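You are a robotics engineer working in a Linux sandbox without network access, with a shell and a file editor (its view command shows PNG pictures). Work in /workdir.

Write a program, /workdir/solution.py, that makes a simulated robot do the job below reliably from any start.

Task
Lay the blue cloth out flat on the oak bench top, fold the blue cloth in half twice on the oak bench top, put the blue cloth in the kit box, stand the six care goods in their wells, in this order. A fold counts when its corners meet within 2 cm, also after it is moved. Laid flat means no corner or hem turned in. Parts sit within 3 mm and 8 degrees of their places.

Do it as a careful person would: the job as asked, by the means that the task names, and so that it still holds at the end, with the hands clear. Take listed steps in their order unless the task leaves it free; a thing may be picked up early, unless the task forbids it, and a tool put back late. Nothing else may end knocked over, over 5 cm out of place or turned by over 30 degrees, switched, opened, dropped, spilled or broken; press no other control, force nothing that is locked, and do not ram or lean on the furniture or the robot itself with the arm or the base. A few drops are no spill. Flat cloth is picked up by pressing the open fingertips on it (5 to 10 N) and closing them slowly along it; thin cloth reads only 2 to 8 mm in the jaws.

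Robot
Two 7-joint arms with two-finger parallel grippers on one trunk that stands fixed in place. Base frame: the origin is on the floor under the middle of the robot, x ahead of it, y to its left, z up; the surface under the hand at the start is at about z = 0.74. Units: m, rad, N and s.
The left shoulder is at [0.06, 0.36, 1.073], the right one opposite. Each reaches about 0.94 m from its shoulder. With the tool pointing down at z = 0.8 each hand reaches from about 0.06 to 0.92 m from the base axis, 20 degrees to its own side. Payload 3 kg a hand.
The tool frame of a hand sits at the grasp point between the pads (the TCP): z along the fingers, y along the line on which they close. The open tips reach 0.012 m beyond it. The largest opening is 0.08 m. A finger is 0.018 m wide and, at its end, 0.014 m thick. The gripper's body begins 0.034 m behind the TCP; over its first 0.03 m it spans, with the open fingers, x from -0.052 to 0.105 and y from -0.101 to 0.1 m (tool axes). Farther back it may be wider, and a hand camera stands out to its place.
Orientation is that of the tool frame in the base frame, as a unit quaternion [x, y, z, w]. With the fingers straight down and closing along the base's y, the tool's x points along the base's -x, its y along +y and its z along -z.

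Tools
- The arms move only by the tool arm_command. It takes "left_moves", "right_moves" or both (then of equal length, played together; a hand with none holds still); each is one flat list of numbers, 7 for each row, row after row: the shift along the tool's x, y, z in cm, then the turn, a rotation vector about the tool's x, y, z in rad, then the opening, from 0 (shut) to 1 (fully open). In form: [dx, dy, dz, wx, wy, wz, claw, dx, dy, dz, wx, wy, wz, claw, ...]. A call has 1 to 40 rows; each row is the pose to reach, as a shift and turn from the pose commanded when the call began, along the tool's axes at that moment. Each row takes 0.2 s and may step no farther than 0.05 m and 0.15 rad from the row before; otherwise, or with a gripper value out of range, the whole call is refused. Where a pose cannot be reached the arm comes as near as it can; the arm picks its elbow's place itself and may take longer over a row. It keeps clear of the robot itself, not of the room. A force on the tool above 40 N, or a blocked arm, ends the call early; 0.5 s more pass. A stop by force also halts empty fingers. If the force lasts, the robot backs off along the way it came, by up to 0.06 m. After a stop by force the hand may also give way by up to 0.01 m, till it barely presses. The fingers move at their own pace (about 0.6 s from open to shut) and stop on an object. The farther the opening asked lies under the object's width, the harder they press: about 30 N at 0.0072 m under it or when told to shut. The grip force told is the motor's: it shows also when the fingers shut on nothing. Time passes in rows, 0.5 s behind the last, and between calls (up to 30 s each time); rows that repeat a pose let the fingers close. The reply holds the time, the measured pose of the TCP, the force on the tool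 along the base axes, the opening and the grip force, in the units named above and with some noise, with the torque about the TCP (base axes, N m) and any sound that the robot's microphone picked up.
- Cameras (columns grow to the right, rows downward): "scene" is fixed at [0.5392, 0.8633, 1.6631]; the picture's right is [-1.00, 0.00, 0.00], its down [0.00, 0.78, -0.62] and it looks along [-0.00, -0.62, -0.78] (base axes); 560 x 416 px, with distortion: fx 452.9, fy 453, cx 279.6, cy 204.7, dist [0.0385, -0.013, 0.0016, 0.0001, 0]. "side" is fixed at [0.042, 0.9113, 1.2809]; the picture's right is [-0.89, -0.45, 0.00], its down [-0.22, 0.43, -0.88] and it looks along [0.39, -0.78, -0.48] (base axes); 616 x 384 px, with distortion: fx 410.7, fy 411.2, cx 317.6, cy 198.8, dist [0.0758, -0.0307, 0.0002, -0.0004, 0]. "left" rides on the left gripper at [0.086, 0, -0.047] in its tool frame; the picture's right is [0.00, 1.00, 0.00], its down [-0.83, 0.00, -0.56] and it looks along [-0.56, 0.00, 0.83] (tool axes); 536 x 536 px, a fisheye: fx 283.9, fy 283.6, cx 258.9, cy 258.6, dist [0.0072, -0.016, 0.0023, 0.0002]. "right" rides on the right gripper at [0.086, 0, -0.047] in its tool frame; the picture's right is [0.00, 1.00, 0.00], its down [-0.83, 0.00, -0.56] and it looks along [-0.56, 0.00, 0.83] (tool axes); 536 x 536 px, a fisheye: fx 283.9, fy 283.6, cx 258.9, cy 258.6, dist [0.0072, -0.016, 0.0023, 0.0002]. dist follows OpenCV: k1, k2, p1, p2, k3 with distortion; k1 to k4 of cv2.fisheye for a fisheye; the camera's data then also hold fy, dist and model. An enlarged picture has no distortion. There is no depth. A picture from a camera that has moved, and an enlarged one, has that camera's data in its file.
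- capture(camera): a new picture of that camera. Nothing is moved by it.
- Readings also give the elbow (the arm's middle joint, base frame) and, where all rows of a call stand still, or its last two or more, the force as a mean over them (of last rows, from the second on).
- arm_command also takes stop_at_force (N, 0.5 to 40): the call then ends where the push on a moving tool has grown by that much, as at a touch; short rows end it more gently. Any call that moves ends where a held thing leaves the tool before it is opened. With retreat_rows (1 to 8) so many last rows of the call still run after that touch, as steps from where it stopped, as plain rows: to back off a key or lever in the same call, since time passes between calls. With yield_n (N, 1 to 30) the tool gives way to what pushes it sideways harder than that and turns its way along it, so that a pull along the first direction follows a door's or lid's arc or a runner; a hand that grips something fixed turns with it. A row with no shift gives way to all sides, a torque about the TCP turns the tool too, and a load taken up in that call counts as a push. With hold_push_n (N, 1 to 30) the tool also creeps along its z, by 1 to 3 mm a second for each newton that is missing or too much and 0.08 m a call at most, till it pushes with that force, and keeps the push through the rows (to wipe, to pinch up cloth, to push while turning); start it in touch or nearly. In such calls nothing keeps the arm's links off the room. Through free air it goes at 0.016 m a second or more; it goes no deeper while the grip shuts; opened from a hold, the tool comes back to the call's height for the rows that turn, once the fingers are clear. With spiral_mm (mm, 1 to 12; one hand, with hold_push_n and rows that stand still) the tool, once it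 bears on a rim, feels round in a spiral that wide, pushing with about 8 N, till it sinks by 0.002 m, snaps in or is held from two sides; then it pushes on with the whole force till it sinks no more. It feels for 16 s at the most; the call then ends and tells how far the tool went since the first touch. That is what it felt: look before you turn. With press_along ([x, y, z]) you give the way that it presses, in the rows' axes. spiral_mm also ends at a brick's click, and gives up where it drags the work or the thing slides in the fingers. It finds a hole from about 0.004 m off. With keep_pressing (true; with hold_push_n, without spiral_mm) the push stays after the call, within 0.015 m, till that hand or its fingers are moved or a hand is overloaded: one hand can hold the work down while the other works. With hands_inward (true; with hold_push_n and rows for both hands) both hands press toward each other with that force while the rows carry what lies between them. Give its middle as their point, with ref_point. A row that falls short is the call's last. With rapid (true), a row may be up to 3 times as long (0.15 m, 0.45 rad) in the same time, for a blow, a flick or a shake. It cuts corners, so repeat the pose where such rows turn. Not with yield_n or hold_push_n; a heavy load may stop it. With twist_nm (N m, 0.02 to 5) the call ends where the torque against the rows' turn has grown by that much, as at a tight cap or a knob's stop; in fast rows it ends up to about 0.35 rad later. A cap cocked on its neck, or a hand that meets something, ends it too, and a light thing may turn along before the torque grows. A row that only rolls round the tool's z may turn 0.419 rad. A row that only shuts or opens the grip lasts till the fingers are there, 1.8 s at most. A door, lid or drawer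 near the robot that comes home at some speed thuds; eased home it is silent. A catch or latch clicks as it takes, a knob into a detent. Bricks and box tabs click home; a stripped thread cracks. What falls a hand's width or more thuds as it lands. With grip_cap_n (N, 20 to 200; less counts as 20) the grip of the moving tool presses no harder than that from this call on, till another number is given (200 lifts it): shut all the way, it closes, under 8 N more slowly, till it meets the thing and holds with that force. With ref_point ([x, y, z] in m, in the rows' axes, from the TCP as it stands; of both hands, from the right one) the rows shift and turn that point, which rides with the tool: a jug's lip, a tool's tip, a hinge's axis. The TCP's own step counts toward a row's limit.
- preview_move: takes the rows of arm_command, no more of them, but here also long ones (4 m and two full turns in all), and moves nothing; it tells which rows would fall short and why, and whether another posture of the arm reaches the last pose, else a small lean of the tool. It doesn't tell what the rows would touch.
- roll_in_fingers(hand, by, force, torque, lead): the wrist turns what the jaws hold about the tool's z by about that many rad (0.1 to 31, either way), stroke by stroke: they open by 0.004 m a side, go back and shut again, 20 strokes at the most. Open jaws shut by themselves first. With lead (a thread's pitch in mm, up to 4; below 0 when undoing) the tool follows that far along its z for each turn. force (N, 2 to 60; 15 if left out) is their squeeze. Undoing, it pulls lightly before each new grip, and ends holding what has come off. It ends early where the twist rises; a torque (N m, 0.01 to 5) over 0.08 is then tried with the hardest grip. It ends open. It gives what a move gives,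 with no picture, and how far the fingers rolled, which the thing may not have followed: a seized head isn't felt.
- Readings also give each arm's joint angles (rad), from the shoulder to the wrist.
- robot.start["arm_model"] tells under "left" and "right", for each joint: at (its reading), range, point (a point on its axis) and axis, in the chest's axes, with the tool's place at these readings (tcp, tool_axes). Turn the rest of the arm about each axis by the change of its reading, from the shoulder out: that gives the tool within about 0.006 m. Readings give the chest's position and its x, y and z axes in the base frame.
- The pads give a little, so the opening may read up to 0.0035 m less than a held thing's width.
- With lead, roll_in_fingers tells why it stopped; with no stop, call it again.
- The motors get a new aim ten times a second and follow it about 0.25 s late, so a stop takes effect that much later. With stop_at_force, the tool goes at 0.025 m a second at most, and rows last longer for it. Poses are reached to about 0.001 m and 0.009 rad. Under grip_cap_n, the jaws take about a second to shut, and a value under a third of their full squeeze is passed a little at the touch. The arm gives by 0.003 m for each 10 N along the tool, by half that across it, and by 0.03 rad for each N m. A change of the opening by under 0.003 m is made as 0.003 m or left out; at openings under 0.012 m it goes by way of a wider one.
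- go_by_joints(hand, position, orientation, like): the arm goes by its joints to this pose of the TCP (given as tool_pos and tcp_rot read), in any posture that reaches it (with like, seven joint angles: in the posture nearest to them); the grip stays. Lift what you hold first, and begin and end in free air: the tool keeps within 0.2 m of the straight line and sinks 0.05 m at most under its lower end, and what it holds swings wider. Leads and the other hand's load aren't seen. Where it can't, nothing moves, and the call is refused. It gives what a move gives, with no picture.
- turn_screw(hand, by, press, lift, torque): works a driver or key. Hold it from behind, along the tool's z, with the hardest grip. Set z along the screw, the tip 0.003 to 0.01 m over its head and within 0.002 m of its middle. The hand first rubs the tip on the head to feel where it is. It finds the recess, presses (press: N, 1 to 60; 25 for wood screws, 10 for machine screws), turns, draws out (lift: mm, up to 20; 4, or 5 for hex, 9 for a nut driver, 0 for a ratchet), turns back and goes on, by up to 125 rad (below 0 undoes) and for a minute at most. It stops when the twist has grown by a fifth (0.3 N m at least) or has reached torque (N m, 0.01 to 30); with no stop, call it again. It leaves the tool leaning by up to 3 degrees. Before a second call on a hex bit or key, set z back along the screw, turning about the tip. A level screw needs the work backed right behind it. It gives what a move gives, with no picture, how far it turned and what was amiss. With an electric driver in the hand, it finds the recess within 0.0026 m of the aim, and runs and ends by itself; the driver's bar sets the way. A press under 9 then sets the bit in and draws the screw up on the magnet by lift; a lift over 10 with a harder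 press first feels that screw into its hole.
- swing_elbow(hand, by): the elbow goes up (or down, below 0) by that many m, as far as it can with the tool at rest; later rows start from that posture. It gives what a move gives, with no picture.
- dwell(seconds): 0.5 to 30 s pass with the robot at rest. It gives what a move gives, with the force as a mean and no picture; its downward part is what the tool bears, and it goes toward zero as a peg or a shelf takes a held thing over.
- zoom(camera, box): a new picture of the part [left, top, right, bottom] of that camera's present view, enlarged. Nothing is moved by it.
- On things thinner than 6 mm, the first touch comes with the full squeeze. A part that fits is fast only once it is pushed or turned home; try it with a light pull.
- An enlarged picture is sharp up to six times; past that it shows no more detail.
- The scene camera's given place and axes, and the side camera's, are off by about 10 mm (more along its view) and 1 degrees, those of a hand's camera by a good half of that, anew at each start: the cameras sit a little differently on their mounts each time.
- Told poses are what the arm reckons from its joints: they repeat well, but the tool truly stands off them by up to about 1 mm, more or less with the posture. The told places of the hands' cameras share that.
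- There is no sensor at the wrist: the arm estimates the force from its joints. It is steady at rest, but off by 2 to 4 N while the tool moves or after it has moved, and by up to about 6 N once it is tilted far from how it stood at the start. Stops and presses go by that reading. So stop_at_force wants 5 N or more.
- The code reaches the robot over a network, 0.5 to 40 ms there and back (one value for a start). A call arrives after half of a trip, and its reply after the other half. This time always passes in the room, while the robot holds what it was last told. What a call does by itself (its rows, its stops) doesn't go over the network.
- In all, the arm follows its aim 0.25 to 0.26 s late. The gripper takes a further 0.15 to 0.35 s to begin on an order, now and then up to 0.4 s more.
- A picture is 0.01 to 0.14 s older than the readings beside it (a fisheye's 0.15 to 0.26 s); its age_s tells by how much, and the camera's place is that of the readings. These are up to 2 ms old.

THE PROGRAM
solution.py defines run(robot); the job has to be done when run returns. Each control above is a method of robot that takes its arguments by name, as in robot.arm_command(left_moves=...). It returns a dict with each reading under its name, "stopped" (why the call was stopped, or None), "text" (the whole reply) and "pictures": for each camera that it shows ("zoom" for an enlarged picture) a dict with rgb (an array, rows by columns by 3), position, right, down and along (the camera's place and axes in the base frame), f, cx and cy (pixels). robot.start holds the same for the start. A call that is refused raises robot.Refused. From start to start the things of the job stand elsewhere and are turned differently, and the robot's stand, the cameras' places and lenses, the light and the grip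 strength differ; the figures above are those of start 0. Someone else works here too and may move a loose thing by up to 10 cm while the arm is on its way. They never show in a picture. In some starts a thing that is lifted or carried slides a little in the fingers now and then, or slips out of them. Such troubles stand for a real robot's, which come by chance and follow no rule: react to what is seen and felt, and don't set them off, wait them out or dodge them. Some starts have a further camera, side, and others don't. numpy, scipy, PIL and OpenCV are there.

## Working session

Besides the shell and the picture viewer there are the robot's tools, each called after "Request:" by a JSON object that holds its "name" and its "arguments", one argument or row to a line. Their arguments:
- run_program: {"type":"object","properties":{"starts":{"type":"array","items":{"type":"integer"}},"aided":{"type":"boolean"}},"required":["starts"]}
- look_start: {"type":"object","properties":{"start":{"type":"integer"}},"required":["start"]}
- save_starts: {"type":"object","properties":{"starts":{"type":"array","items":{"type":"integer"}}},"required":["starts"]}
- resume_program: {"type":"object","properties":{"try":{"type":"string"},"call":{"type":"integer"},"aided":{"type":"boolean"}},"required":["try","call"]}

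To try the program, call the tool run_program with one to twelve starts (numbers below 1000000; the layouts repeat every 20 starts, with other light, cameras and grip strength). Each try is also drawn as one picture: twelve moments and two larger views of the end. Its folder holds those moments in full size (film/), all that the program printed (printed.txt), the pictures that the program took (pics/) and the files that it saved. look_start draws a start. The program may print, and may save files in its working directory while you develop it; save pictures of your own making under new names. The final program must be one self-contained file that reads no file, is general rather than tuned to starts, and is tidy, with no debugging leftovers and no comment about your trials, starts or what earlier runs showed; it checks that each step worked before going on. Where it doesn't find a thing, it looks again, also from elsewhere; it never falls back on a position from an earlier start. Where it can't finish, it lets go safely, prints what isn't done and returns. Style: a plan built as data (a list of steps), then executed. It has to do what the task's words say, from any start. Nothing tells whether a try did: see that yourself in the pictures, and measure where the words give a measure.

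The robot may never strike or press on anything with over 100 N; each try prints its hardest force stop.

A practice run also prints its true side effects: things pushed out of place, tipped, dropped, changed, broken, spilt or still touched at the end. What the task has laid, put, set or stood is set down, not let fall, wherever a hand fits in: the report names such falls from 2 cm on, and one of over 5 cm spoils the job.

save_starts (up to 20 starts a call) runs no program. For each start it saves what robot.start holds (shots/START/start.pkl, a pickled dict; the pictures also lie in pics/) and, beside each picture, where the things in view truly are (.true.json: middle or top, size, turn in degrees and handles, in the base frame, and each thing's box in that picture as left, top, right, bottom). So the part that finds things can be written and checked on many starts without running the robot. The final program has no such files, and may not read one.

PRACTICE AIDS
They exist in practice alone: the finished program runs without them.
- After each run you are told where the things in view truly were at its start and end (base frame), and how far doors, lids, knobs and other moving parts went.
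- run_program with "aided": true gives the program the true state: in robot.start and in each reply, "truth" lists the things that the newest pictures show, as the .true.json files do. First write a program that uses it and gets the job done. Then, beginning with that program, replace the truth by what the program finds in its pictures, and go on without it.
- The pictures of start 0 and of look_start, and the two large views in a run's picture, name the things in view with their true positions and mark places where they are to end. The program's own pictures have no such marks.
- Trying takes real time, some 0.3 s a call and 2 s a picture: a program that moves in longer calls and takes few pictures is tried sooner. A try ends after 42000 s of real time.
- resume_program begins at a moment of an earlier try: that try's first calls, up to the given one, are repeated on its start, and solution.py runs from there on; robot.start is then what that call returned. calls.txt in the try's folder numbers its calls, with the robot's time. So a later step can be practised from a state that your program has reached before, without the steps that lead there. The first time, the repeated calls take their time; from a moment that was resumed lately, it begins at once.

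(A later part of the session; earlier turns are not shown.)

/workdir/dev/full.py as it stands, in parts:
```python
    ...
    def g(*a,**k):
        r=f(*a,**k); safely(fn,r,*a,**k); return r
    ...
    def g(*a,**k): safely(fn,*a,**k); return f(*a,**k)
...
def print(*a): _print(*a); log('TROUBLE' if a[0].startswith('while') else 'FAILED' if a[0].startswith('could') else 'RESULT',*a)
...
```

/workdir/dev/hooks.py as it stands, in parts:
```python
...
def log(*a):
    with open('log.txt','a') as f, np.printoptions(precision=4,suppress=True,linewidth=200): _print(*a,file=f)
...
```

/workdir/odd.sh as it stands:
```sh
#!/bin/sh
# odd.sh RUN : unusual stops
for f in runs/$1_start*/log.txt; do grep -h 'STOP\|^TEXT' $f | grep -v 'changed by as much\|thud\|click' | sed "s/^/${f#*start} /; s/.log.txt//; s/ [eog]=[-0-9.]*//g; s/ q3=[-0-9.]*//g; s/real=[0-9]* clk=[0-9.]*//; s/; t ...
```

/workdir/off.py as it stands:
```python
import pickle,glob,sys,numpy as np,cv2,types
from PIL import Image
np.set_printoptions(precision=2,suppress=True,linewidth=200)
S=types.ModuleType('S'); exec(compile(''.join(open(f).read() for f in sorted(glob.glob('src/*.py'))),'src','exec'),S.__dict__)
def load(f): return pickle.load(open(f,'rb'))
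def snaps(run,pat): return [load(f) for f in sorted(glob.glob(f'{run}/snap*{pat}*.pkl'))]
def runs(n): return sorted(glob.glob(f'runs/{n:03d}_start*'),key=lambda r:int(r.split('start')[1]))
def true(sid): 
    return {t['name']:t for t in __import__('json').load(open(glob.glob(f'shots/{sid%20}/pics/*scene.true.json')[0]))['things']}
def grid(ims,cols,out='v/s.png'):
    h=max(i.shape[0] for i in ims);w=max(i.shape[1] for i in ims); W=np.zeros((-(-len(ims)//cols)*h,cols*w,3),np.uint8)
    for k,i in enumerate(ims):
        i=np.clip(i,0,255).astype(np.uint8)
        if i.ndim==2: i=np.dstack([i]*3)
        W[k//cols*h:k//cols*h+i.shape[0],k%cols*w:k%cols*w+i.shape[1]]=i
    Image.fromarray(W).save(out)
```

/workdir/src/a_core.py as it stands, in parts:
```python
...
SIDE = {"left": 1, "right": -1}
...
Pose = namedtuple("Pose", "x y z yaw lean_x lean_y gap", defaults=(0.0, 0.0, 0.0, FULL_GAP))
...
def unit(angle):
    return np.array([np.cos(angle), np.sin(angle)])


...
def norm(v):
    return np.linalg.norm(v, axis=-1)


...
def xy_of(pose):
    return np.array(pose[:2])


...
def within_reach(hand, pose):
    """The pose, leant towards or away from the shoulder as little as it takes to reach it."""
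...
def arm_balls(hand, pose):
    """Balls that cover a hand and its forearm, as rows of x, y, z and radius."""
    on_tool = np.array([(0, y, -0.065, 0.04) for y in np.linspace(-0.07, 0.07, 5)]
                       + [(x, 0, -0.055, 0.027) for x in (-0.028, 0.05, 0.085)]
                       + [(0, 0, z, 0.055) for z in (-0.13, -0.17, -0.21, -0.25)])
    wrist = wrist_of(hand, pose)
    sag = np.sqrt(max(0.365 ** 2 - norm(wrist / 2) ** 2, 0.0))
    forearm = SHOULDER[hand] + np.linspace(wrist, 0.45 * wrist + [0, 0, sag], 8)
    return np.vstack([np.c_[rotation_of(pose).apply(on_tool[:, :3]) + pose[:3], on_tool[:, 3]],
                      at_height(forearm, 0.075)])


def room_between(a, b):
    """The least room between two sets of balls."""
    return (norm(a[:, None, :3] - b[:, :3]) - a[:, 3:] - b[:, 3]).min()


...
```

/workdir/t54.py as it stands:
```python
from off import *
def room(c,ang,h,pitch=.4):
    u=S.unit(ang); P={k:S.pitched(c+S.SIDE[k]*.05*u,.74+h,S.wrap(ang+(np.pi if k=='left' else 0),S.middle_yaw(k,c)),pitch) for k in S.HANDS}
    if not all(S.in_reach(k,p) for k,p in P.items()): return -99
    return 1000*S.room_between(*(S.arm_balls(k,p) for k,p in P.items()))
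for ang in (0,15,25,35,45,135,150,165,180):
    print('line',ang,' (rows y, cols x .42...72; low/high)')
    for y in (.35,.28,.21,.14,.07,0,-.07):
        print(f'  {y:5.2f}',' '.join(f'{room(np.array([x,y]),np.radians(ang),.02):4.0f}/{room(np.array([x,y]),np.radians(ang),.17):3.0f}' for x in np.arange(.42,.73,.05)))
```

```bash
cd /workdir; sed -i 's#s/^/${f\#\*start} /; s/.log.txt//;#s|^|$(echo $f | sed "s/.*start//; s/.log.txt//") |;#' odd.sh; ./odd.sh 061 250 | head -40
```

```text
80 TEXT left hand: row 16 (row 16: the arm would meet the other arm; short by 0.02 m and 0.0 rad)
80 TEXT left hand: row 1 (row 1: the arm would meet the other arm; short by 0.01 m and 0.0 rad)
80 #181  n=17 {'hold_push_n': 20}  L=[0.49, 0.07, 0.75, 0.00, 0.00, 0.0] F=[-0.3, -1.5, -0.1] STOP stopped in row 14 (left hand): the held thing left the tool
81 #95  n=1   L=[0.66, -0.00, 0.75, -0.81, 0.00, 0.00] F=[1.2, -0.8, 1.5] R=[0.45, -0.00, 0.75, 0.74, 0.11, 0.10] F=[-0.8, -0.8, 1.6] STOP stopped in row 1 (left hand): the arm was blocked (arm near the other arm)
81 TEXT left hand: row 17 (row 17: the arm would meet the other arm; short by 0.01 m and 0.0 rad)
81 #356  n=17 {'hold_push_n': 20}  L=[0.51, 0.07, 0.75, 0.00, 0.00, -0.00] F=[-1.1, -0.2, 2.2] STOP stopped in row 14 (left hand): the held thing left the tool
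82 #45  n=17 {'hold_push_n': 7}  L=[0.57, 0.33, 0.75, -1.71, 0.00, -0.00] F=[0.1, 0.7, 1.3] R=[0.54, 0.19, 0.75, 1.45, 0.01, 0.15] F=[0.9, 0.0, 0.5] STOP stopped in row 10 (right hand): the held thing left the tool
82 TEXT left hand: row 13 (row 13: the arm would meet the other arm; short by 0.02 m and 0.0 rad)
82 #277  n=15   L=[0.50, 0.05, 0.86, 0.31, 0.00, -0.00] F=[1.8, 0.9, 0.6] R=[0.67, -0.03, 0.85, 2.10, 0.00, 0.00] F=[0.2, 0.7, -1.6] STOP stopped in row 4 (right hand): the arm was blocked
83 #48  n=17 {'hold_push_n': 7}  L=[0.57, 0.36, 0.75, -1.67, 0.00, -0.00] F=[0.4, 0.4, 3.8] STOP stopped in row 9 (left hand): the held thing left the tool
83 #94  n=17 {'hold_push_n': 7}  L=[0.41, 0.23, 0.75, -0.99, 0.00, -0.00] F=[1.0, -2.8, 0.3] R=[0.57, 0.13, 0.75, 0.22, 0.00, 0.00] F=[-0.1, 0.1, 1.3] STOP stopped in row 10 (left hand): the held thing left the tool
83 #178  n=17 {'hold_push_n': 7}  L=[0.54, 0.09, 0.75, -0.74, 0.00, 0.00] F=[0.6, 0.7, 2.7] R=[0.66, -0.00, 0.75, 2.53, -0.12, 0.08] F=[-0.2, -0.1, 3.1] STOP stopped in row 9 (right hand): the held thing left the tool
83 #198  n=10 {'hold_push_n': 6}  L=[0.67, 0.26, 0.75, -1.76, -0.00, 0.00] F=[1.3, 1.6, 0.2] R=[0.67, -0.00, 0.75, 1.49, -0.00, 0.00] F=[0.0, -0.5, 2.0] STOP stopped in row 8 (left hand): the force on the tool passed its limit at 41 N (the readings a
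83 #282  n=15   L=[0.43, 0.24, 0.82, -0.86, 0.05, -0.02] F=[0.0, 0.3, -0.6] R=[0.64, 0.23, 0.83, 0.71, 0.35, 0.30] F=[0.8, -1.4, 1.4] STOP stopped in row 3 (right hand): the arm was blocked
83 #297  n=6   L=[0.41, 0.29, 0.75, -0.85, 0.00, 0.00] F=[-8.5, -0.9, 43.5] R=[0.65, 0.00, 0.75, 2.28, -0.00, 0.00] F=[-0.1, -0.4, 2.4] STOP stopped in row 2 (left hand): the force on the tool passed its limit at 66 N (the readings are from after the
85 #84  n=17 {'hold_push_n': 7}  L=[0.55, 0.23, 0.75, 0.04, 0.00, 0.00] F=[1.1, -0.1, 0.6] R=[0.41, 0.08, 0.75, 1.78, -0.00, 0.00] F=[0.7, -1.5, -1.4] STOP stopped in row 11 (right hand): the arm was blocked (hand on the other arm)
85 #112  n=16   L=[0.49, 0.08, 0.79, 0.73, 0.0, 0.0] F=[1.8, 0.2, 0.0] R=[0.68, 0.05, 0.79, 2.48, -0.11, 0.08] F=[-0.4, -0.5, -0.7] STOP stopped in row 2 (right hand): the arm was blocked
85 #272  n=2 {'hold_push_n': 10, 'spiral_mm': 4}  R=[0.55, -0.29, 0.77, 1.41, -0.02, -0.09] F=[-1.5, -1.4, -1.8] STOP stopped in row 2 (right hand): it sank and bears again, or is held from two sides
86 #44  n=17 {'hold_push_n': 7}  L=[0.49, 0.31, 0.75, -1.56, -0.00, -0.00] F=[2.6, -2.0, 3.9] R=[0.47, 0.16, 0.75, 1.65, -0.00, 0.00] F=[-0.3, -1.5, 1.9] STOP stopped in row 9 (right hand): the held thing left the tool
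86 #180  n=2 {'hold_push_n': 10, 'spiral_mm': 4}  R=[0.43, -0.43, 0.77, 0.69, -0.16, -0.12] F=[0.1, -0.5, -0.6] STOP stopped in row 2 (right hand): it sank and bears again, or is held from two sides
86 #242  n=2 {'hold_push_n': 10, 'spiral_mm': 4}  R=[0.56, -0.38, 0.78, 0.43, -0.00, -0.00] F=[-0.8, -0.3, 0.3] STOP stopped in row 2 (right hand): it sank and bears again, or is held from two sides
87 #132  n=17 {'hold_push_n': 20}  L=[0.49, 0.07, 0.75, -0.01, 0.00, -0.00] F=[0.0, 0.6, 1.5] STOP stopped in row 14 (left hand): the held thing left the tool
87 #284  n=17 {'hold_push_n': 20}  L=[0.49, 0.08, 0.75, -0.00, 0.00, -0.0] F=[0.3, 1.2, -0.3] STOP stopped in row 14 (left hand): the held thing left the tool
88 #224  n=17 {'hold_push_n': 7}  L=[0.40, 0.14, 0.75, -0.81, 0.0, 0.0] F=[-1.9, -0.2, 1.7] R=[0.50, 0.03, 0.75, 2.17, 0.01, 0.01] F=[-0.2, -0.9, 0.0] STOP stopped in row 10 (right hand): the held thing left the tool
88 #252  n=17 {'hold_push_n': 7}  L=[0.59, 0.20, 0.75, -0.22, 0.00, 0.00] F=[-2.5, 0.1, 1.8] R=[0.43, 0.06, 0.75, 1.40, 0.00, 0.00] F=[2.0, 0.9, 0.2] STOP stopped in row 13 (right hand): the arm was blocked (hand on the other arm)
88 #314  n=10 {'hold_push_n': 6}  L=[0.40, 0.30, 0.75, -0.77, 0.00, -0.00] F=[0.3, -0.2, 0.6] R=[0.67, 0.04, 0.75, 2.35, -0.00, -0.00] F=[0.9, -2.5, 0.6] STOP stopped in row 10 (left hand): the force on the tool passed its limit at 47 N (the readings
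89 #47  n=17 {'hold_push_n': 7}  L=[0.52, 0.28, 0.75, -0.62, 0.00, -0.00] F=[-0.6, 1.2, 2.4] R=[0.60, 0.11, 0.75, 1.53, 0.00, 0.00] F=[0.3, 0.3, 0.0] STOP stopped in row 7 (left hand): the held thing left the tool
89 #204  n=17 {'hold_push_n': 7}  L=[0.43, 0.15, 0.75, -1.12, 0.0, 0.0] F=[-1.1, 0.1, -0.1] R=[0.58, 0.01, 0.75, 0.1, 0.00, -0.00] F=[-1.5, -0.1, 1.3] STOP stopped in row 6 (left hand): the force on the tool passed its limit at 40 N (the readings are
90 #77  n=17   L=[0.68, 0.20, 0.80, -2.19, -0.08, -0.12] F=[-1.2, -1.3, 0.9] R=[0.50, 0.17, 0.80, 1.96, -0.17, 0.41] F=[0.4, 0.8, 0.8] STOP stopped in row 3 (right hand): the arm was blocked
90 #78  n=1   L=[0.68, 0.20, 0.80, -2.19, -0.07, -0.12] F=[-0.7, -1.5, 0.1] R=[0.50, 0.17, 0.80, 1.96, -0.17, 0.41] F=[-0.5, 0.9, 1.6] STOP stopped in row 1 (left hand): the arm was blocked (arm near the other arm)
90 #101  n=17 {'hold_push_n': 7}  L=[0.69, 0.31, 0.75, -2.33, 0.01, -0.00] F=[-0.5, -1.1, 2.2] R=[0.54, 0.15, 0.75, -0.04, 0.00, 0.00] F=[-0.7, -0.8, 0.6] STOP stopped in row 15 (right hand): the arm was blocked (hand on the other arm)
90 TEXT left hand: row 14 (row 14: the arm would meet the other arm; short by 0.00 m and 0.0 rad)
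90 #196  n=1   L=[0.45, 0.14, 0.78, -1.15, 0.06, -0.13] F=[-0.5, -0.4, 0.5] R=[0.56, 0.05, 0.78, 2.65, -0.13, 0.06] F=[-2.4, -0.5, 1.0] STOP stopped in row 1 (right hand): the held thing left the tool
90 #244  n=17 {'hold_push_n': 7}  L=[0.68, 0.26, 0.75, -2.07, -0.00, 0.00] F=[-0.3, -1.5, -0.2] R=[0.52, 0.12, 0.75, 0.01, 0.00, 0.00] F=[-1.2, -1.8, 1.8] STOP stopped in row 10 (right hand): the arm was blocked (hand on the other arm)
92 #64  n=26   R=[0.66, 0.00, 0.90, 0.62, 0.00, 0.00] F=[-0.4, -0.3, -0.9] STOP stopped in row 5 (right hand): the held thing left the tool
92 #238  n=17 {'hold_push_n': 7}  L=[0.62, 0.08, 0.75, -1.21, 0.16, -0.42] F=[0.8, 1.1, 3.9] R=[0.65, -0.01, 0.75, 1.45, 0.02, 0.15] F=[0.2, -0.5, 1.0] STOP stopped in row 9 (right hand): the held thing left the tool
92 #281  n=12   L=[0.74, 0.27, 0.80, 0.40, 0.00, 0.00] F=[-0.3, 0.9, -0.6] R=[0.60, 0.10, 0.79, 0.14, -0.00, -0.00] F=[-0.5, -1.2, -1.0] STOP stopped in row 2 (right hand): the arm was blocked (hand on the other arm)
92 #292  n=17 {'hold_push_n': 7}  L=[0.74, 0.27, 0.75, 0.44, 0.00, -0.00] F=[0.4, -0.1, 1.6] R=[0.58, 0.12, 0.75, 0.03, 0.00, -0.00] F=[2.1, -0.2, 1.8] STOP stopped in row 11 (right hand): the arm was blocked (hand on the other arm)
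92 #358  n=14 {'stop_at_force': 6}  L=[0.79, 0.28, 1.05, -0.99, 0.00, 0.00] F=[0.9, 0.0, 0.3] R=[0.8, -0.00, 1.04, 0.90, 0.28, 0.13] F=[0.6, -1.1, -1.5] STOP stopped in row 9 (left hand): the held thing left the tool
```

```bash
cd /workdir; p(){ grep -h "^#$2 \|^#$(($2-1)) \|^#$(($2+1)) " runs/061_start$1/log.txt | sed 's/real=[0-9]* //; s/; the commanded.*//; s/\(\.[0-9][0-9][0-9]\)[0-9]*/\1/g' | cut -c1-330; echo; }; p 85 84; p 88 252; p 90 101; p 92 281; p 85 112; p 83 297; p 88 314; cat kin.py | head -30
```

```text
#83  n=5  clk=144.6 L=[0.558, 0.237, 0.754, 0.022, -0.004, -0.004] F=[-0.2, -1.5, 5.4] o=0.043 g=0.1 e=0.285 q3=-0.098 R=[0.407, 0.079, 0.754, 1.796, -0.000, 0.002] F=[0.3, -2.8, 3.7] o=0.043 g=0.1 e=-0.171 q3=0.051
#84  n=17 {'hold_push_n': 7} clk=147.2 L=[0.555, 0.236, 0.754, 0.046, 0.009, 0.006] F=[1.1, -0.1, 0.6] o=0.0 g=18.6 e=0.281 q3=-0.113 R=[0.414, 0.086, 0.756, 1.789, -0.000, 0.002] F=[0.7, -1.5, -1.4] o=0.006 g=1.1 e=-0.17 q3=0.054 STOP stopped in row 11 (right hand): the arm was blocked (hand on the other arm)
#85  n=1  clk=148.4 L=[0.556, 0.236, 0.785, 0.048, 0.009, 0.006] F=[0.1, -0.7, -0.7] o=0.0 g=18.5 e=0.287 q3=-0.138 R=[0.414, 0.086, 0.784, 1.790, -0.002, -0.000] F=[0.0, -0.5, -1.8] o=0.002 g=26.2 e=-0.181 q3=0.065

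#251  n=5  clk=526.8 L=[0.604, 0.207, 0.753, -0.234, 0.000, 0.002] F=[-2.0, -1.1, 2.1] o=0.043 g=0.0 e=0.266 q3=-0.134 R=[0.424, 0.058, 0.753, 1.407, 0.000, 0.002] F=[0.1, -1.6, -0.3] o=0.043 g=0.0 e=-0.183 q3=0.068
#252  n=17 {'hold_push_n': 7} clk=529.8 L=[0.595, 0.203, 0.754, -0.222, 0.004, 0.003] F=[-2.5, 0.1, 1.8] o=0.0 g=28.6 e=0.263 q3=-0.138 R=[0.432, 0.067, 0.753, 1.407, 0.003, 0.005] F=[2.0, 0.9, 0.2] o=0.002 g=36.7 e=-0.178 q3=0.07 STOP stopped in row 13 (right hand): the arm was blocked (hand on the other arm)
#253  n=1  clk=530.5 L=[0.595, 0.204, 0.783, -0.220, 0.004, 0.003] F=[-1.8, -1.1, 0.2] o=0.0 g=29.3 e=0.269 q3=-0.157 R=[0.432, 0.067, 0.783, 1.407, 0.001, 0.004] F=[0.9, -0.8, -2.2] o=0.002 g=36.9 e=-0.191 q3=0.08

#100  n=5  clk=198.9 L=[0.687, 0.301, 0.753, -2.355, -0.000, 0.001] F=[-1.5, -1.3, 0.4] o=0.044 g=0.1 e=0.316 q3=-0.093 R=[0.535, 0.144, 0.753, -0.052, 0.000, 0.006] F=[-0.6, -1.7, 4.3] o=0.043 g=0.1 e=-0.169 q3=0.215
#101  n=17 {'hold_push_n': 7} clk=202.3 L=[0.690, 0.311, 0.755, -2.337, 0.012, -0.003] F=[-0.5, -1.1, 2.2] o=0.002 g=31.9 e=0.322 q3=-0.087 R=[0.545, 0.156, 0.754, -0.044, 0.008, 0.003] F=[-0.7, -0.8, 0.6] o=0.001 g=33.5 e=-0.164 q3=0.211 STOP stopped in row 15 (right hand): the arm was blocked (hand on the other arm)
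#102  n=1  clk=203.2 L=[0.690, 0.311, 0.784, -2.340, 0.012, -0.003] F=[-0.3, -1.8, 0.1] o=0.002 g=31.6 e=0.324 q3=-0.091 R=[0.544, 0.156, 0.783, -0.044, 0.008, 0.003] F=[-1.1, -1.2, 0.1] o=0.001 g=33.3 e=-0.170 q3=0.22

#280  n=1  clk=575.2 L=[0.743, 0.271, 0.779, 0.398, 0.001, 0.002] F=[0.8, 0.0, -0.3] o=0.002 g=22.0 e=0.291 q3=-0.188 R=[0.600, 0.111, 0.778, 0.132, -0.003, -0.004] F=[0.6, -1.1, -1.5] o=0.002 g=22.5 e=-0.179 q3=0.134
#281  n=12  clk=576.1 L=[0.743, 0.271, 0.800, 0.407, 0.009, 0.004] F=[-0.3, 0.9, -0.6] o=0.002 g=22.4 e=0.290 q3=-0.197 R=[0.601, 0.109, 0.798, 0.144, -0.001, -0.008] F=[-0.5, -1.2, -1.0] o=0.002 g=22.2 e=-0.183 q3=0.14 STOP stopped in row 2 (right hand): the arm was blocked (hand on the other arm)
#282  n=1  clk=576.9 L=[0.743, 0.270, 0.790, 0.407, 0.009, 0.002] F=[-0.3, 0.9, 1.2] o=0.002 g=21.8 e=0.291 q3=-0.19 R=[0.600, 0.109, 0.789, 0.144, -0.001, -0.008] F=[-1.3, -1.8, -1.6] o=0.002 g=22.3 e=-0.181 q3=0.138

#111  n=1  clk=207.6 L=[0.488, 0.078, 0.779, 0.745, -0.006, 0.006] F=[1.6, 0.9, -0.8] o=0.003 g=25.6 e=0.235 q3=-0.047 R=[0.683, 0.053, 0.780, 2.494, -0.118, 0.086] F=[1.3, -2.2, -1.4] o=0.002 g=26.2 e=-0.208 q3=0.141
#112  n=16  clk=208.5 L=[0.490, 0.081, 0.794, 0.738, 0.0, 0.0] F=[1.8, 0.2, 0.0] o=0.003 g=26.0 e=0.242 q3=-0.052 R=[0.681, 0.054, 0.792, 2.488, -0.117, 0.088] F=[-0.4, -0.5, -0.7] o=0.002 g=26.3 e=-0.208 q3=0.145 STOP stopped in row 2 (right hand): the arm was blocked
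#113  n=1  clk=209.2 L=[0.490, 0.081, 0.789, 0.738, 0.0, 0.0] F=[0.1, 0.4, 0.7] o=0.003 g=26.2 e=0.240 q3=-0.049 R=[0.681, 0.053, 0.790, 2.486, -0.116, 0.088] F=[0.0, -0.2, 0.1] o=0.002 g=25.8 e=-0.209 q3=0.145

#296  n=10 {'hold_push_n': 6} clk=658.3 L=[0.415, 0.29, 0.753, -0.853, 0.002, 0.001] F=[0.4, -0.9, 16.6] o=0.0 g=24.8 e=0.315 q3=-0.01 R=[0.658, 0.009, 0.753, 2.283, -0.000, 0.008] F=[-1.1, 2.0, 5.1] o=0.0 g=28.5 e=-0.253 q3=0.342
#297  n=6  clk=659.0 L=[0.415, 0.29, 0.753, -0.853, 0.002, 0.001] F=[-8.5, -0.9, 43.5] o=0.0 g=24.7 e=0.314 q3=-0.01 R=[0.658, 0.008, 0.753, 2.283, -0.001, 0.007] F=[-0.1, -0.4, 2.4] o=0.0 g=27.8 e=-0.253 q3=0.34 STOP stopped in row 2 (left hand): the force on the tool passed its limit at 66 N (the readings are from after the st
#298  n=5  clk=660.5 L=[0.402, 0.305, 0.842, -0.853, 0.001, -0.000] F=[0.3, 0.1, -0.5] o=0.0 g=25.3 e=0.353 q3=-0.204 R=[0.670, -0.005, 0.843, 2.283, -0.000, 0.008] F=[1.2, -0.1, 0.7] o=0.0 g=27.4 e=-0.272 q3=0.393

#313  n=3  clk=670.0 L=[0.410, 0.300, 0.753, -0.777, 0.007, 0.001] F=[-2.6, -0.6, 3.8] o=0.0 g=29.3 e=0.317 q3=-0.007 R=[0.673, 0.040, 0.753, 2.353, 0.004, -0.006] F=[1.3, -2.4, -0.4] o=0.0 g=29.2 e=-0.191 q3=0.024
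#314  n=10 {'hold_push_n': 6} clk=672.4 L=[0.409, 0.301, 0.754, -0.775, 0.006, -0.000] F=[0.3, -0.2, 0.6] o=0.0 g=28.7 e=0.318 q3=-0.005 R=[0.674, 0.040, 0.753, 2.355, -0.000, -0.001] F=[0.9, -2.5, 0.6] o=0.0 g=29.0 e=-0.193 q3=0.03 STOP stopped in row 10 (left hand): the force on the tool passed its limit at 47 N (the readings 
#315  n=6  clk=674.1 L=[0.409, 0.302, 0.756, -0.777, 0.007, 0.001] F=[-0.7, 0.0, 0.6] o=0.0 g=28.9 e=0.317 q3=-0.014 R=[0.675, 0.040, 0.756, 2.355, -0.000, -0.001] F=[1.0, -1.3, -0.6] o=0.0 g=28.9 e=-0.193 q3=0.03

import numpy as np,pickle
from scipy.spatial.transform import Rotation as Rot
from scipy.optimize import least_squares
st=pickle.load(open('shots/0/start.pkl','rb')); M=st['arm_model']; CH=np.array([0,0,1.073])
def fk(h,q):
    m=M[h]; R=np.eye(3); t=np.zeros(3); pts=[]
    for a,p,q0,qi in zip(m['axis'],m['point'],m['at'],q):
        pts.append(R@np.array(p)+t+CH)
        r=Rot.from_rotvec(np.array(a)/np.linalg.norm(a)*(qi-q0)).as_matrix()
        t=t+R@(np.array(p)-r@np.array(p)); R=R@r
    return R@np.array(m['tcp'])+t+CH, Rot.from_matrix(R@np.array(m['tool_axes']).T), pts
def down(yaw=0., pitch=0., roll=0.):
    return Rot.from_euler('z',yaw)*Rot.from_euler('y',-pitch)*Rot.from_euler('x',roll)*Rot.from_quat([0,1,0,0])
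def ik(h,p,R,q0=None):
    m=M[h]; lo,hi=np.array(m['range']).T; q0=np.array(m['at']) if q0 is None else q0
    def f(q):
        P,Q,_=fk(h,q); return np.r_[(P-p)*10,(Q*R.inv()).as_rotvec()*2,(q-q0)*.01,q[2]*.02]
    r=least_squares(f,np.clip(q0,lo+.01,hi-.01),bounds=(lo,hi)); P,Q,pts=fk(h,r.x)
    return r.x,np.linalg.norm(P-p),(Q*R.inv()).magnitude(),pts
if __name__=='__main__':
    np.set_printoptions(precision=2,suppress=True)
    for pitch in(0,.3,.5,.7,.9):
        for r in np.arange(.74,1.,.01):
            q,e,a,_=ik('right',np.array([.06+r,-.36,.755]),down(0,pitch))
            if e>.001 or q[3]<.55: print('pitch',pitch,'reach',round(r-.01,2),q);break
    for z in(.98,1.1,1.25,1.4):
      for r in(.65,.72,.8):
        for pitch in(1.2,1.57):
            q,e,a,pts=ik('right',np.array([.06+r,-.36,z]),down(0,pitch)); print(z,r,pitch,q,round(e,3),round(a,2),pts[3])
```

```bash
cd /workdir; cat > t55.py <<'E'
from off import *
import re
rows=[]
for f in glob.glob('runs/06[0-3]_start*/log.txt')+glob.glob('runs/053_start*/log.txt'):
    for l in open(f):
        m=re.search(r'L=\[(.*?)\].*R=\[(.*?)\]',l)
        if not m or not l.startswith('#'): continue
        P={h:S.Pose(*map(float,g.split(','))) for h,g in zip(S.HANDS,m.groups())}
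        if S.norm(S.xy_of(P['left'])-S.xy_of(P['right']))>.3: continue
        A,B=(S.arm_balls(h,P[h]) for h in S.HANDS)
        rows.append((1000*S.room_between(A[:-8],B[:-8]),1000*min(S.room_between(A[-8:],B[:-8]),S.room_between(A[:-8],B[-8:])),1000*S.room_between(A[-8:],B[-8:]),'blocked' in l,f[5:-8],l.split()[0],re.findall(r'q3=(\S+)',l)))
for r in rows:
    if r[3]: print(np.int32(r[:3]),*r[4:])
R=np.array([r[:4] for r in rows],float); fo=R[:,1:3].min(1)
for t in (10,20,30,35,40,45,50,60,70,80,100): k=(fo<t); print(t,k.sum(),R[k,3].sum())
print(len(R)); print([np.int32(r[:3]).tolist() for r in rows if '062' in r[4]])
E
python3 t55.py
```

```text
[36 21 91] 061_start81 #95 ['-0.08', '0.127']
[ 19  48 112] 061_start85 #84 ['-0.113', '0.054']
[34 23 87] 061_start85 #112 ['-0.052', '0.145']
[26 46 97] 061_start92 #281 ['-0.197', '0.14']
[25 42 97] 061_start92 #292 ['-0.168', '0.134']
[ 31  47 113] 061_start88 #252 ['-0.138', '0.07']
[45 22 79] 060_start64 #151 ['0.042', '0.354']
[10 32 94] 061_start83 #282 ['1.333', '0.042']
[27 30 88] 061_start82 #277 ['0.318', '0.241']
[ 8 39 99] 061_start90 #77 ['0.197', '0.428']
[ 8 38 98] 061_start90 #78 ['0.199', '0.428']
[72 37 96] 061_start90 #101 ['-0.087', '0.211']
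[62 32 94] 061_start90 #244 ['-0.019', '0.126']
[47 22 80] 053_start72 #361 ['0.208', '0.14']
[30 36 94] 053_start63 #86 ['0.003', '0.168']
[29 37 94] 053_start63 #87 ['0.005', '0.168']
[29 36 94] 053_start63 #88 ['0.007', '0.166']
10 2 0.0
20 31 0.0
30 114 4.0
35 216 7.0
40 313 13.0
45 411 14.0
50 505 17.0
60 655 17.0
70 770 17.0
80 892 17.0
100 1262 17.0
4361
[[36, 33, 101], [37, 34, 101], [31, 29, 97], [29, 29, 98], [29, 29, 98], [30, -10, 49], [31, 37, 107], [30, 36, 107], [213, 101, 172]]
```

```bash
cd /workdir; sed -i 's/at_height(forearm, 0.075)/at_height(forearm, 0.098)/' src/a_core.py; sed -i 's/for ang in (0,15,25,35,45,135,150,165,180)/for ang in (0,15,25,35,45,55)/; s/(.35,.28,.21,.14,.07,0,-.07)/(.3,.2,.1,0)/' t54.py; python3 t54.py; cat > t56.py <<'E'
from off import *
for work in ((.55,.08),(.55,.17),(.57,.08),(.62,.12)):
  for sl in (.45,.6):
    way=S.unit(np.pi+sl); end=np.array(work)+[-.075,0]; u=S.unit(np.pi/2+sl); o=[]
    for xy,h in((end-.26*way,.17),(end-.22*way,.17),(end-.13*way,.105),(end,.021)):
        P={k:S.within_reach(k,S.Pose(*(xy+S.SIDE[k]*.12*u),.74+h,-S.SIDE[k]*np.pi/2+sl)) for k in S.HANDS}
        o.append((round(float(S.norm(np.array(P['right'][4:6]))),2),int(1000*S.room_between(*(S.arm_balls(k,p) for k,p in P.items())))))
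    print(work,sl,o)
E
python3 t56.py
```

```text
line 0  (rows y, cols x .42...72; low/high)
   0.30   13/ -1    3/-15   -7/-30  -19/-47  -99/-99  -99/-99  -99/-99
   0.20   20/  7   10/ -7   -1/-21  -12/-37  -31/-55  -53/-74  -99/-99
   0.10   30/ 21   20/  7    9/ -7   -3/-22  -21/-38  -99/-99  -99/-99
   0.00   37/ 35   32/ 24   20/ 10    8/ -4  -99/-18  -99/-99  -99/-99
line 15  (rows y, cols x .42...72; low/high)
   0.30   24/ 13   16/  2    7/-10   -2/-23  -14/-37  -99/-99  -99/-99
   0.20   37/ 31   32/ 22   23/ 11   14/ -0    4/-12  -10/-24  -99/-99
   0.10   37/ 37   37/ 37   37/ 33   31/ 24   21/ 13   11/  3  -99/-99
   0.00   37/ 37   37/ 37   37/ 37   37/ 37   37/ 32  -99/-99  -99/-99
line 25  (rows y, cols x .42...72; low/high)
   0.30   37/ 26   30/ 20   22/ 11   15/  1    7/ -9  -99/-18  -99/-99
   0.20   37/ 37   37/ 37   37/ 34   35/ 28   27/ 19   20/ 11  -99/-99
   0.10   37/ 37   37/ 37   37/ 37   37/ 37   37/ 37   37/ 33  -99/-99
   0.00   37/ 37   37/ 37   37/ 37   37/ 37   37/ 37  -99/-99  -99/-99
line 35  (rows y, cols x .42...72; low/high)
   0.30   37/ 37   37/ 37   37/ 32   35/ 27   30/ 22  -99/ 16  -99/-99
   0.20   37/ 37   37/ 37   37/ 37   37/ 37   37/ 37   37/ 37   37/ 34
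   0.10   37/ 37   37/ 37   37/ 37   37/ 37   37/ 37   37/ 37  -99/-99
   0.00   37/ 37   37/ 37   37/ 37   37/ 37   37/ 37   37/ 37  -99/-99
line 45  (rows y, cols x .42...72; low/high)
   0.30   37/ 37   37/ 37   37/ 37   37/ 37   37/ 37  -99/ 37  -99/-99
   0.20   37/ 37   37/ 37   37/ 37   37/ 37   37/ 37   37/ 37   37/ 37
   0.10   37/ 37   37/ 37   37/ 37   37/ 37   37/ 37   37/ 37   37/ 37
   0.00   37/ 37   37/ 37   37/ 37   37/ 37   37/ 37   37/ 37  -99/-99
line 55  (rows y, cols x .42...72; low/high)
   0.30   37/ 37   37/ 37   37/ 37   37/ 37   37/ 37  -99/ 37  -99/-99
   0.20   37/ 37   37/ 37   37/ 37   37/ 37   37/ 37   37/ 37   37/ 37
   0.10   37/ 37   37/ 37   37/ 37   37/ 37   37/ 37   37/ 37   37/ 37
   0.00   37/ 37   37/ 37   37/ 37   37/ 37   37/ 37   37/ 37   37/ 37
(0.55, 0.08) 0.45 [(0.3, 116), (0.1, 107), (0.0, 112), (0.0, 116)]
(0.55, 0.08) 0.6 [(0.4, 118), (0.2, 109), (0.0, 103), (0.0, 103)]
(0.55, 0.17) 0.45 [(0.65, 140), (0.35, 123), (0.0, 107), (0.0, 123)]
(0.55, 0.17) 0.6 [(0.0, 94), (0.5, 129), (0.0, 106), (0.0, 113)]
(0.57, 0.08) 0.45 [(0.4, 122), (0.2, 111), (0.0, 110), (0.0, 114)]
(0.57, 0.08) 0.6 [(0.5, 123), (0.3, 112), (0.0, 102), (0.0, 102)]
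(0.62, 0.12) 0.45 [(0.0, 94), (0.55, 135), (0.05, 106), (0.0, 115)]
(0.62, 0.12) 0.6 [(0.0, 93), (0.75, 134), (0.15, 107), (0.0, 102)]
```

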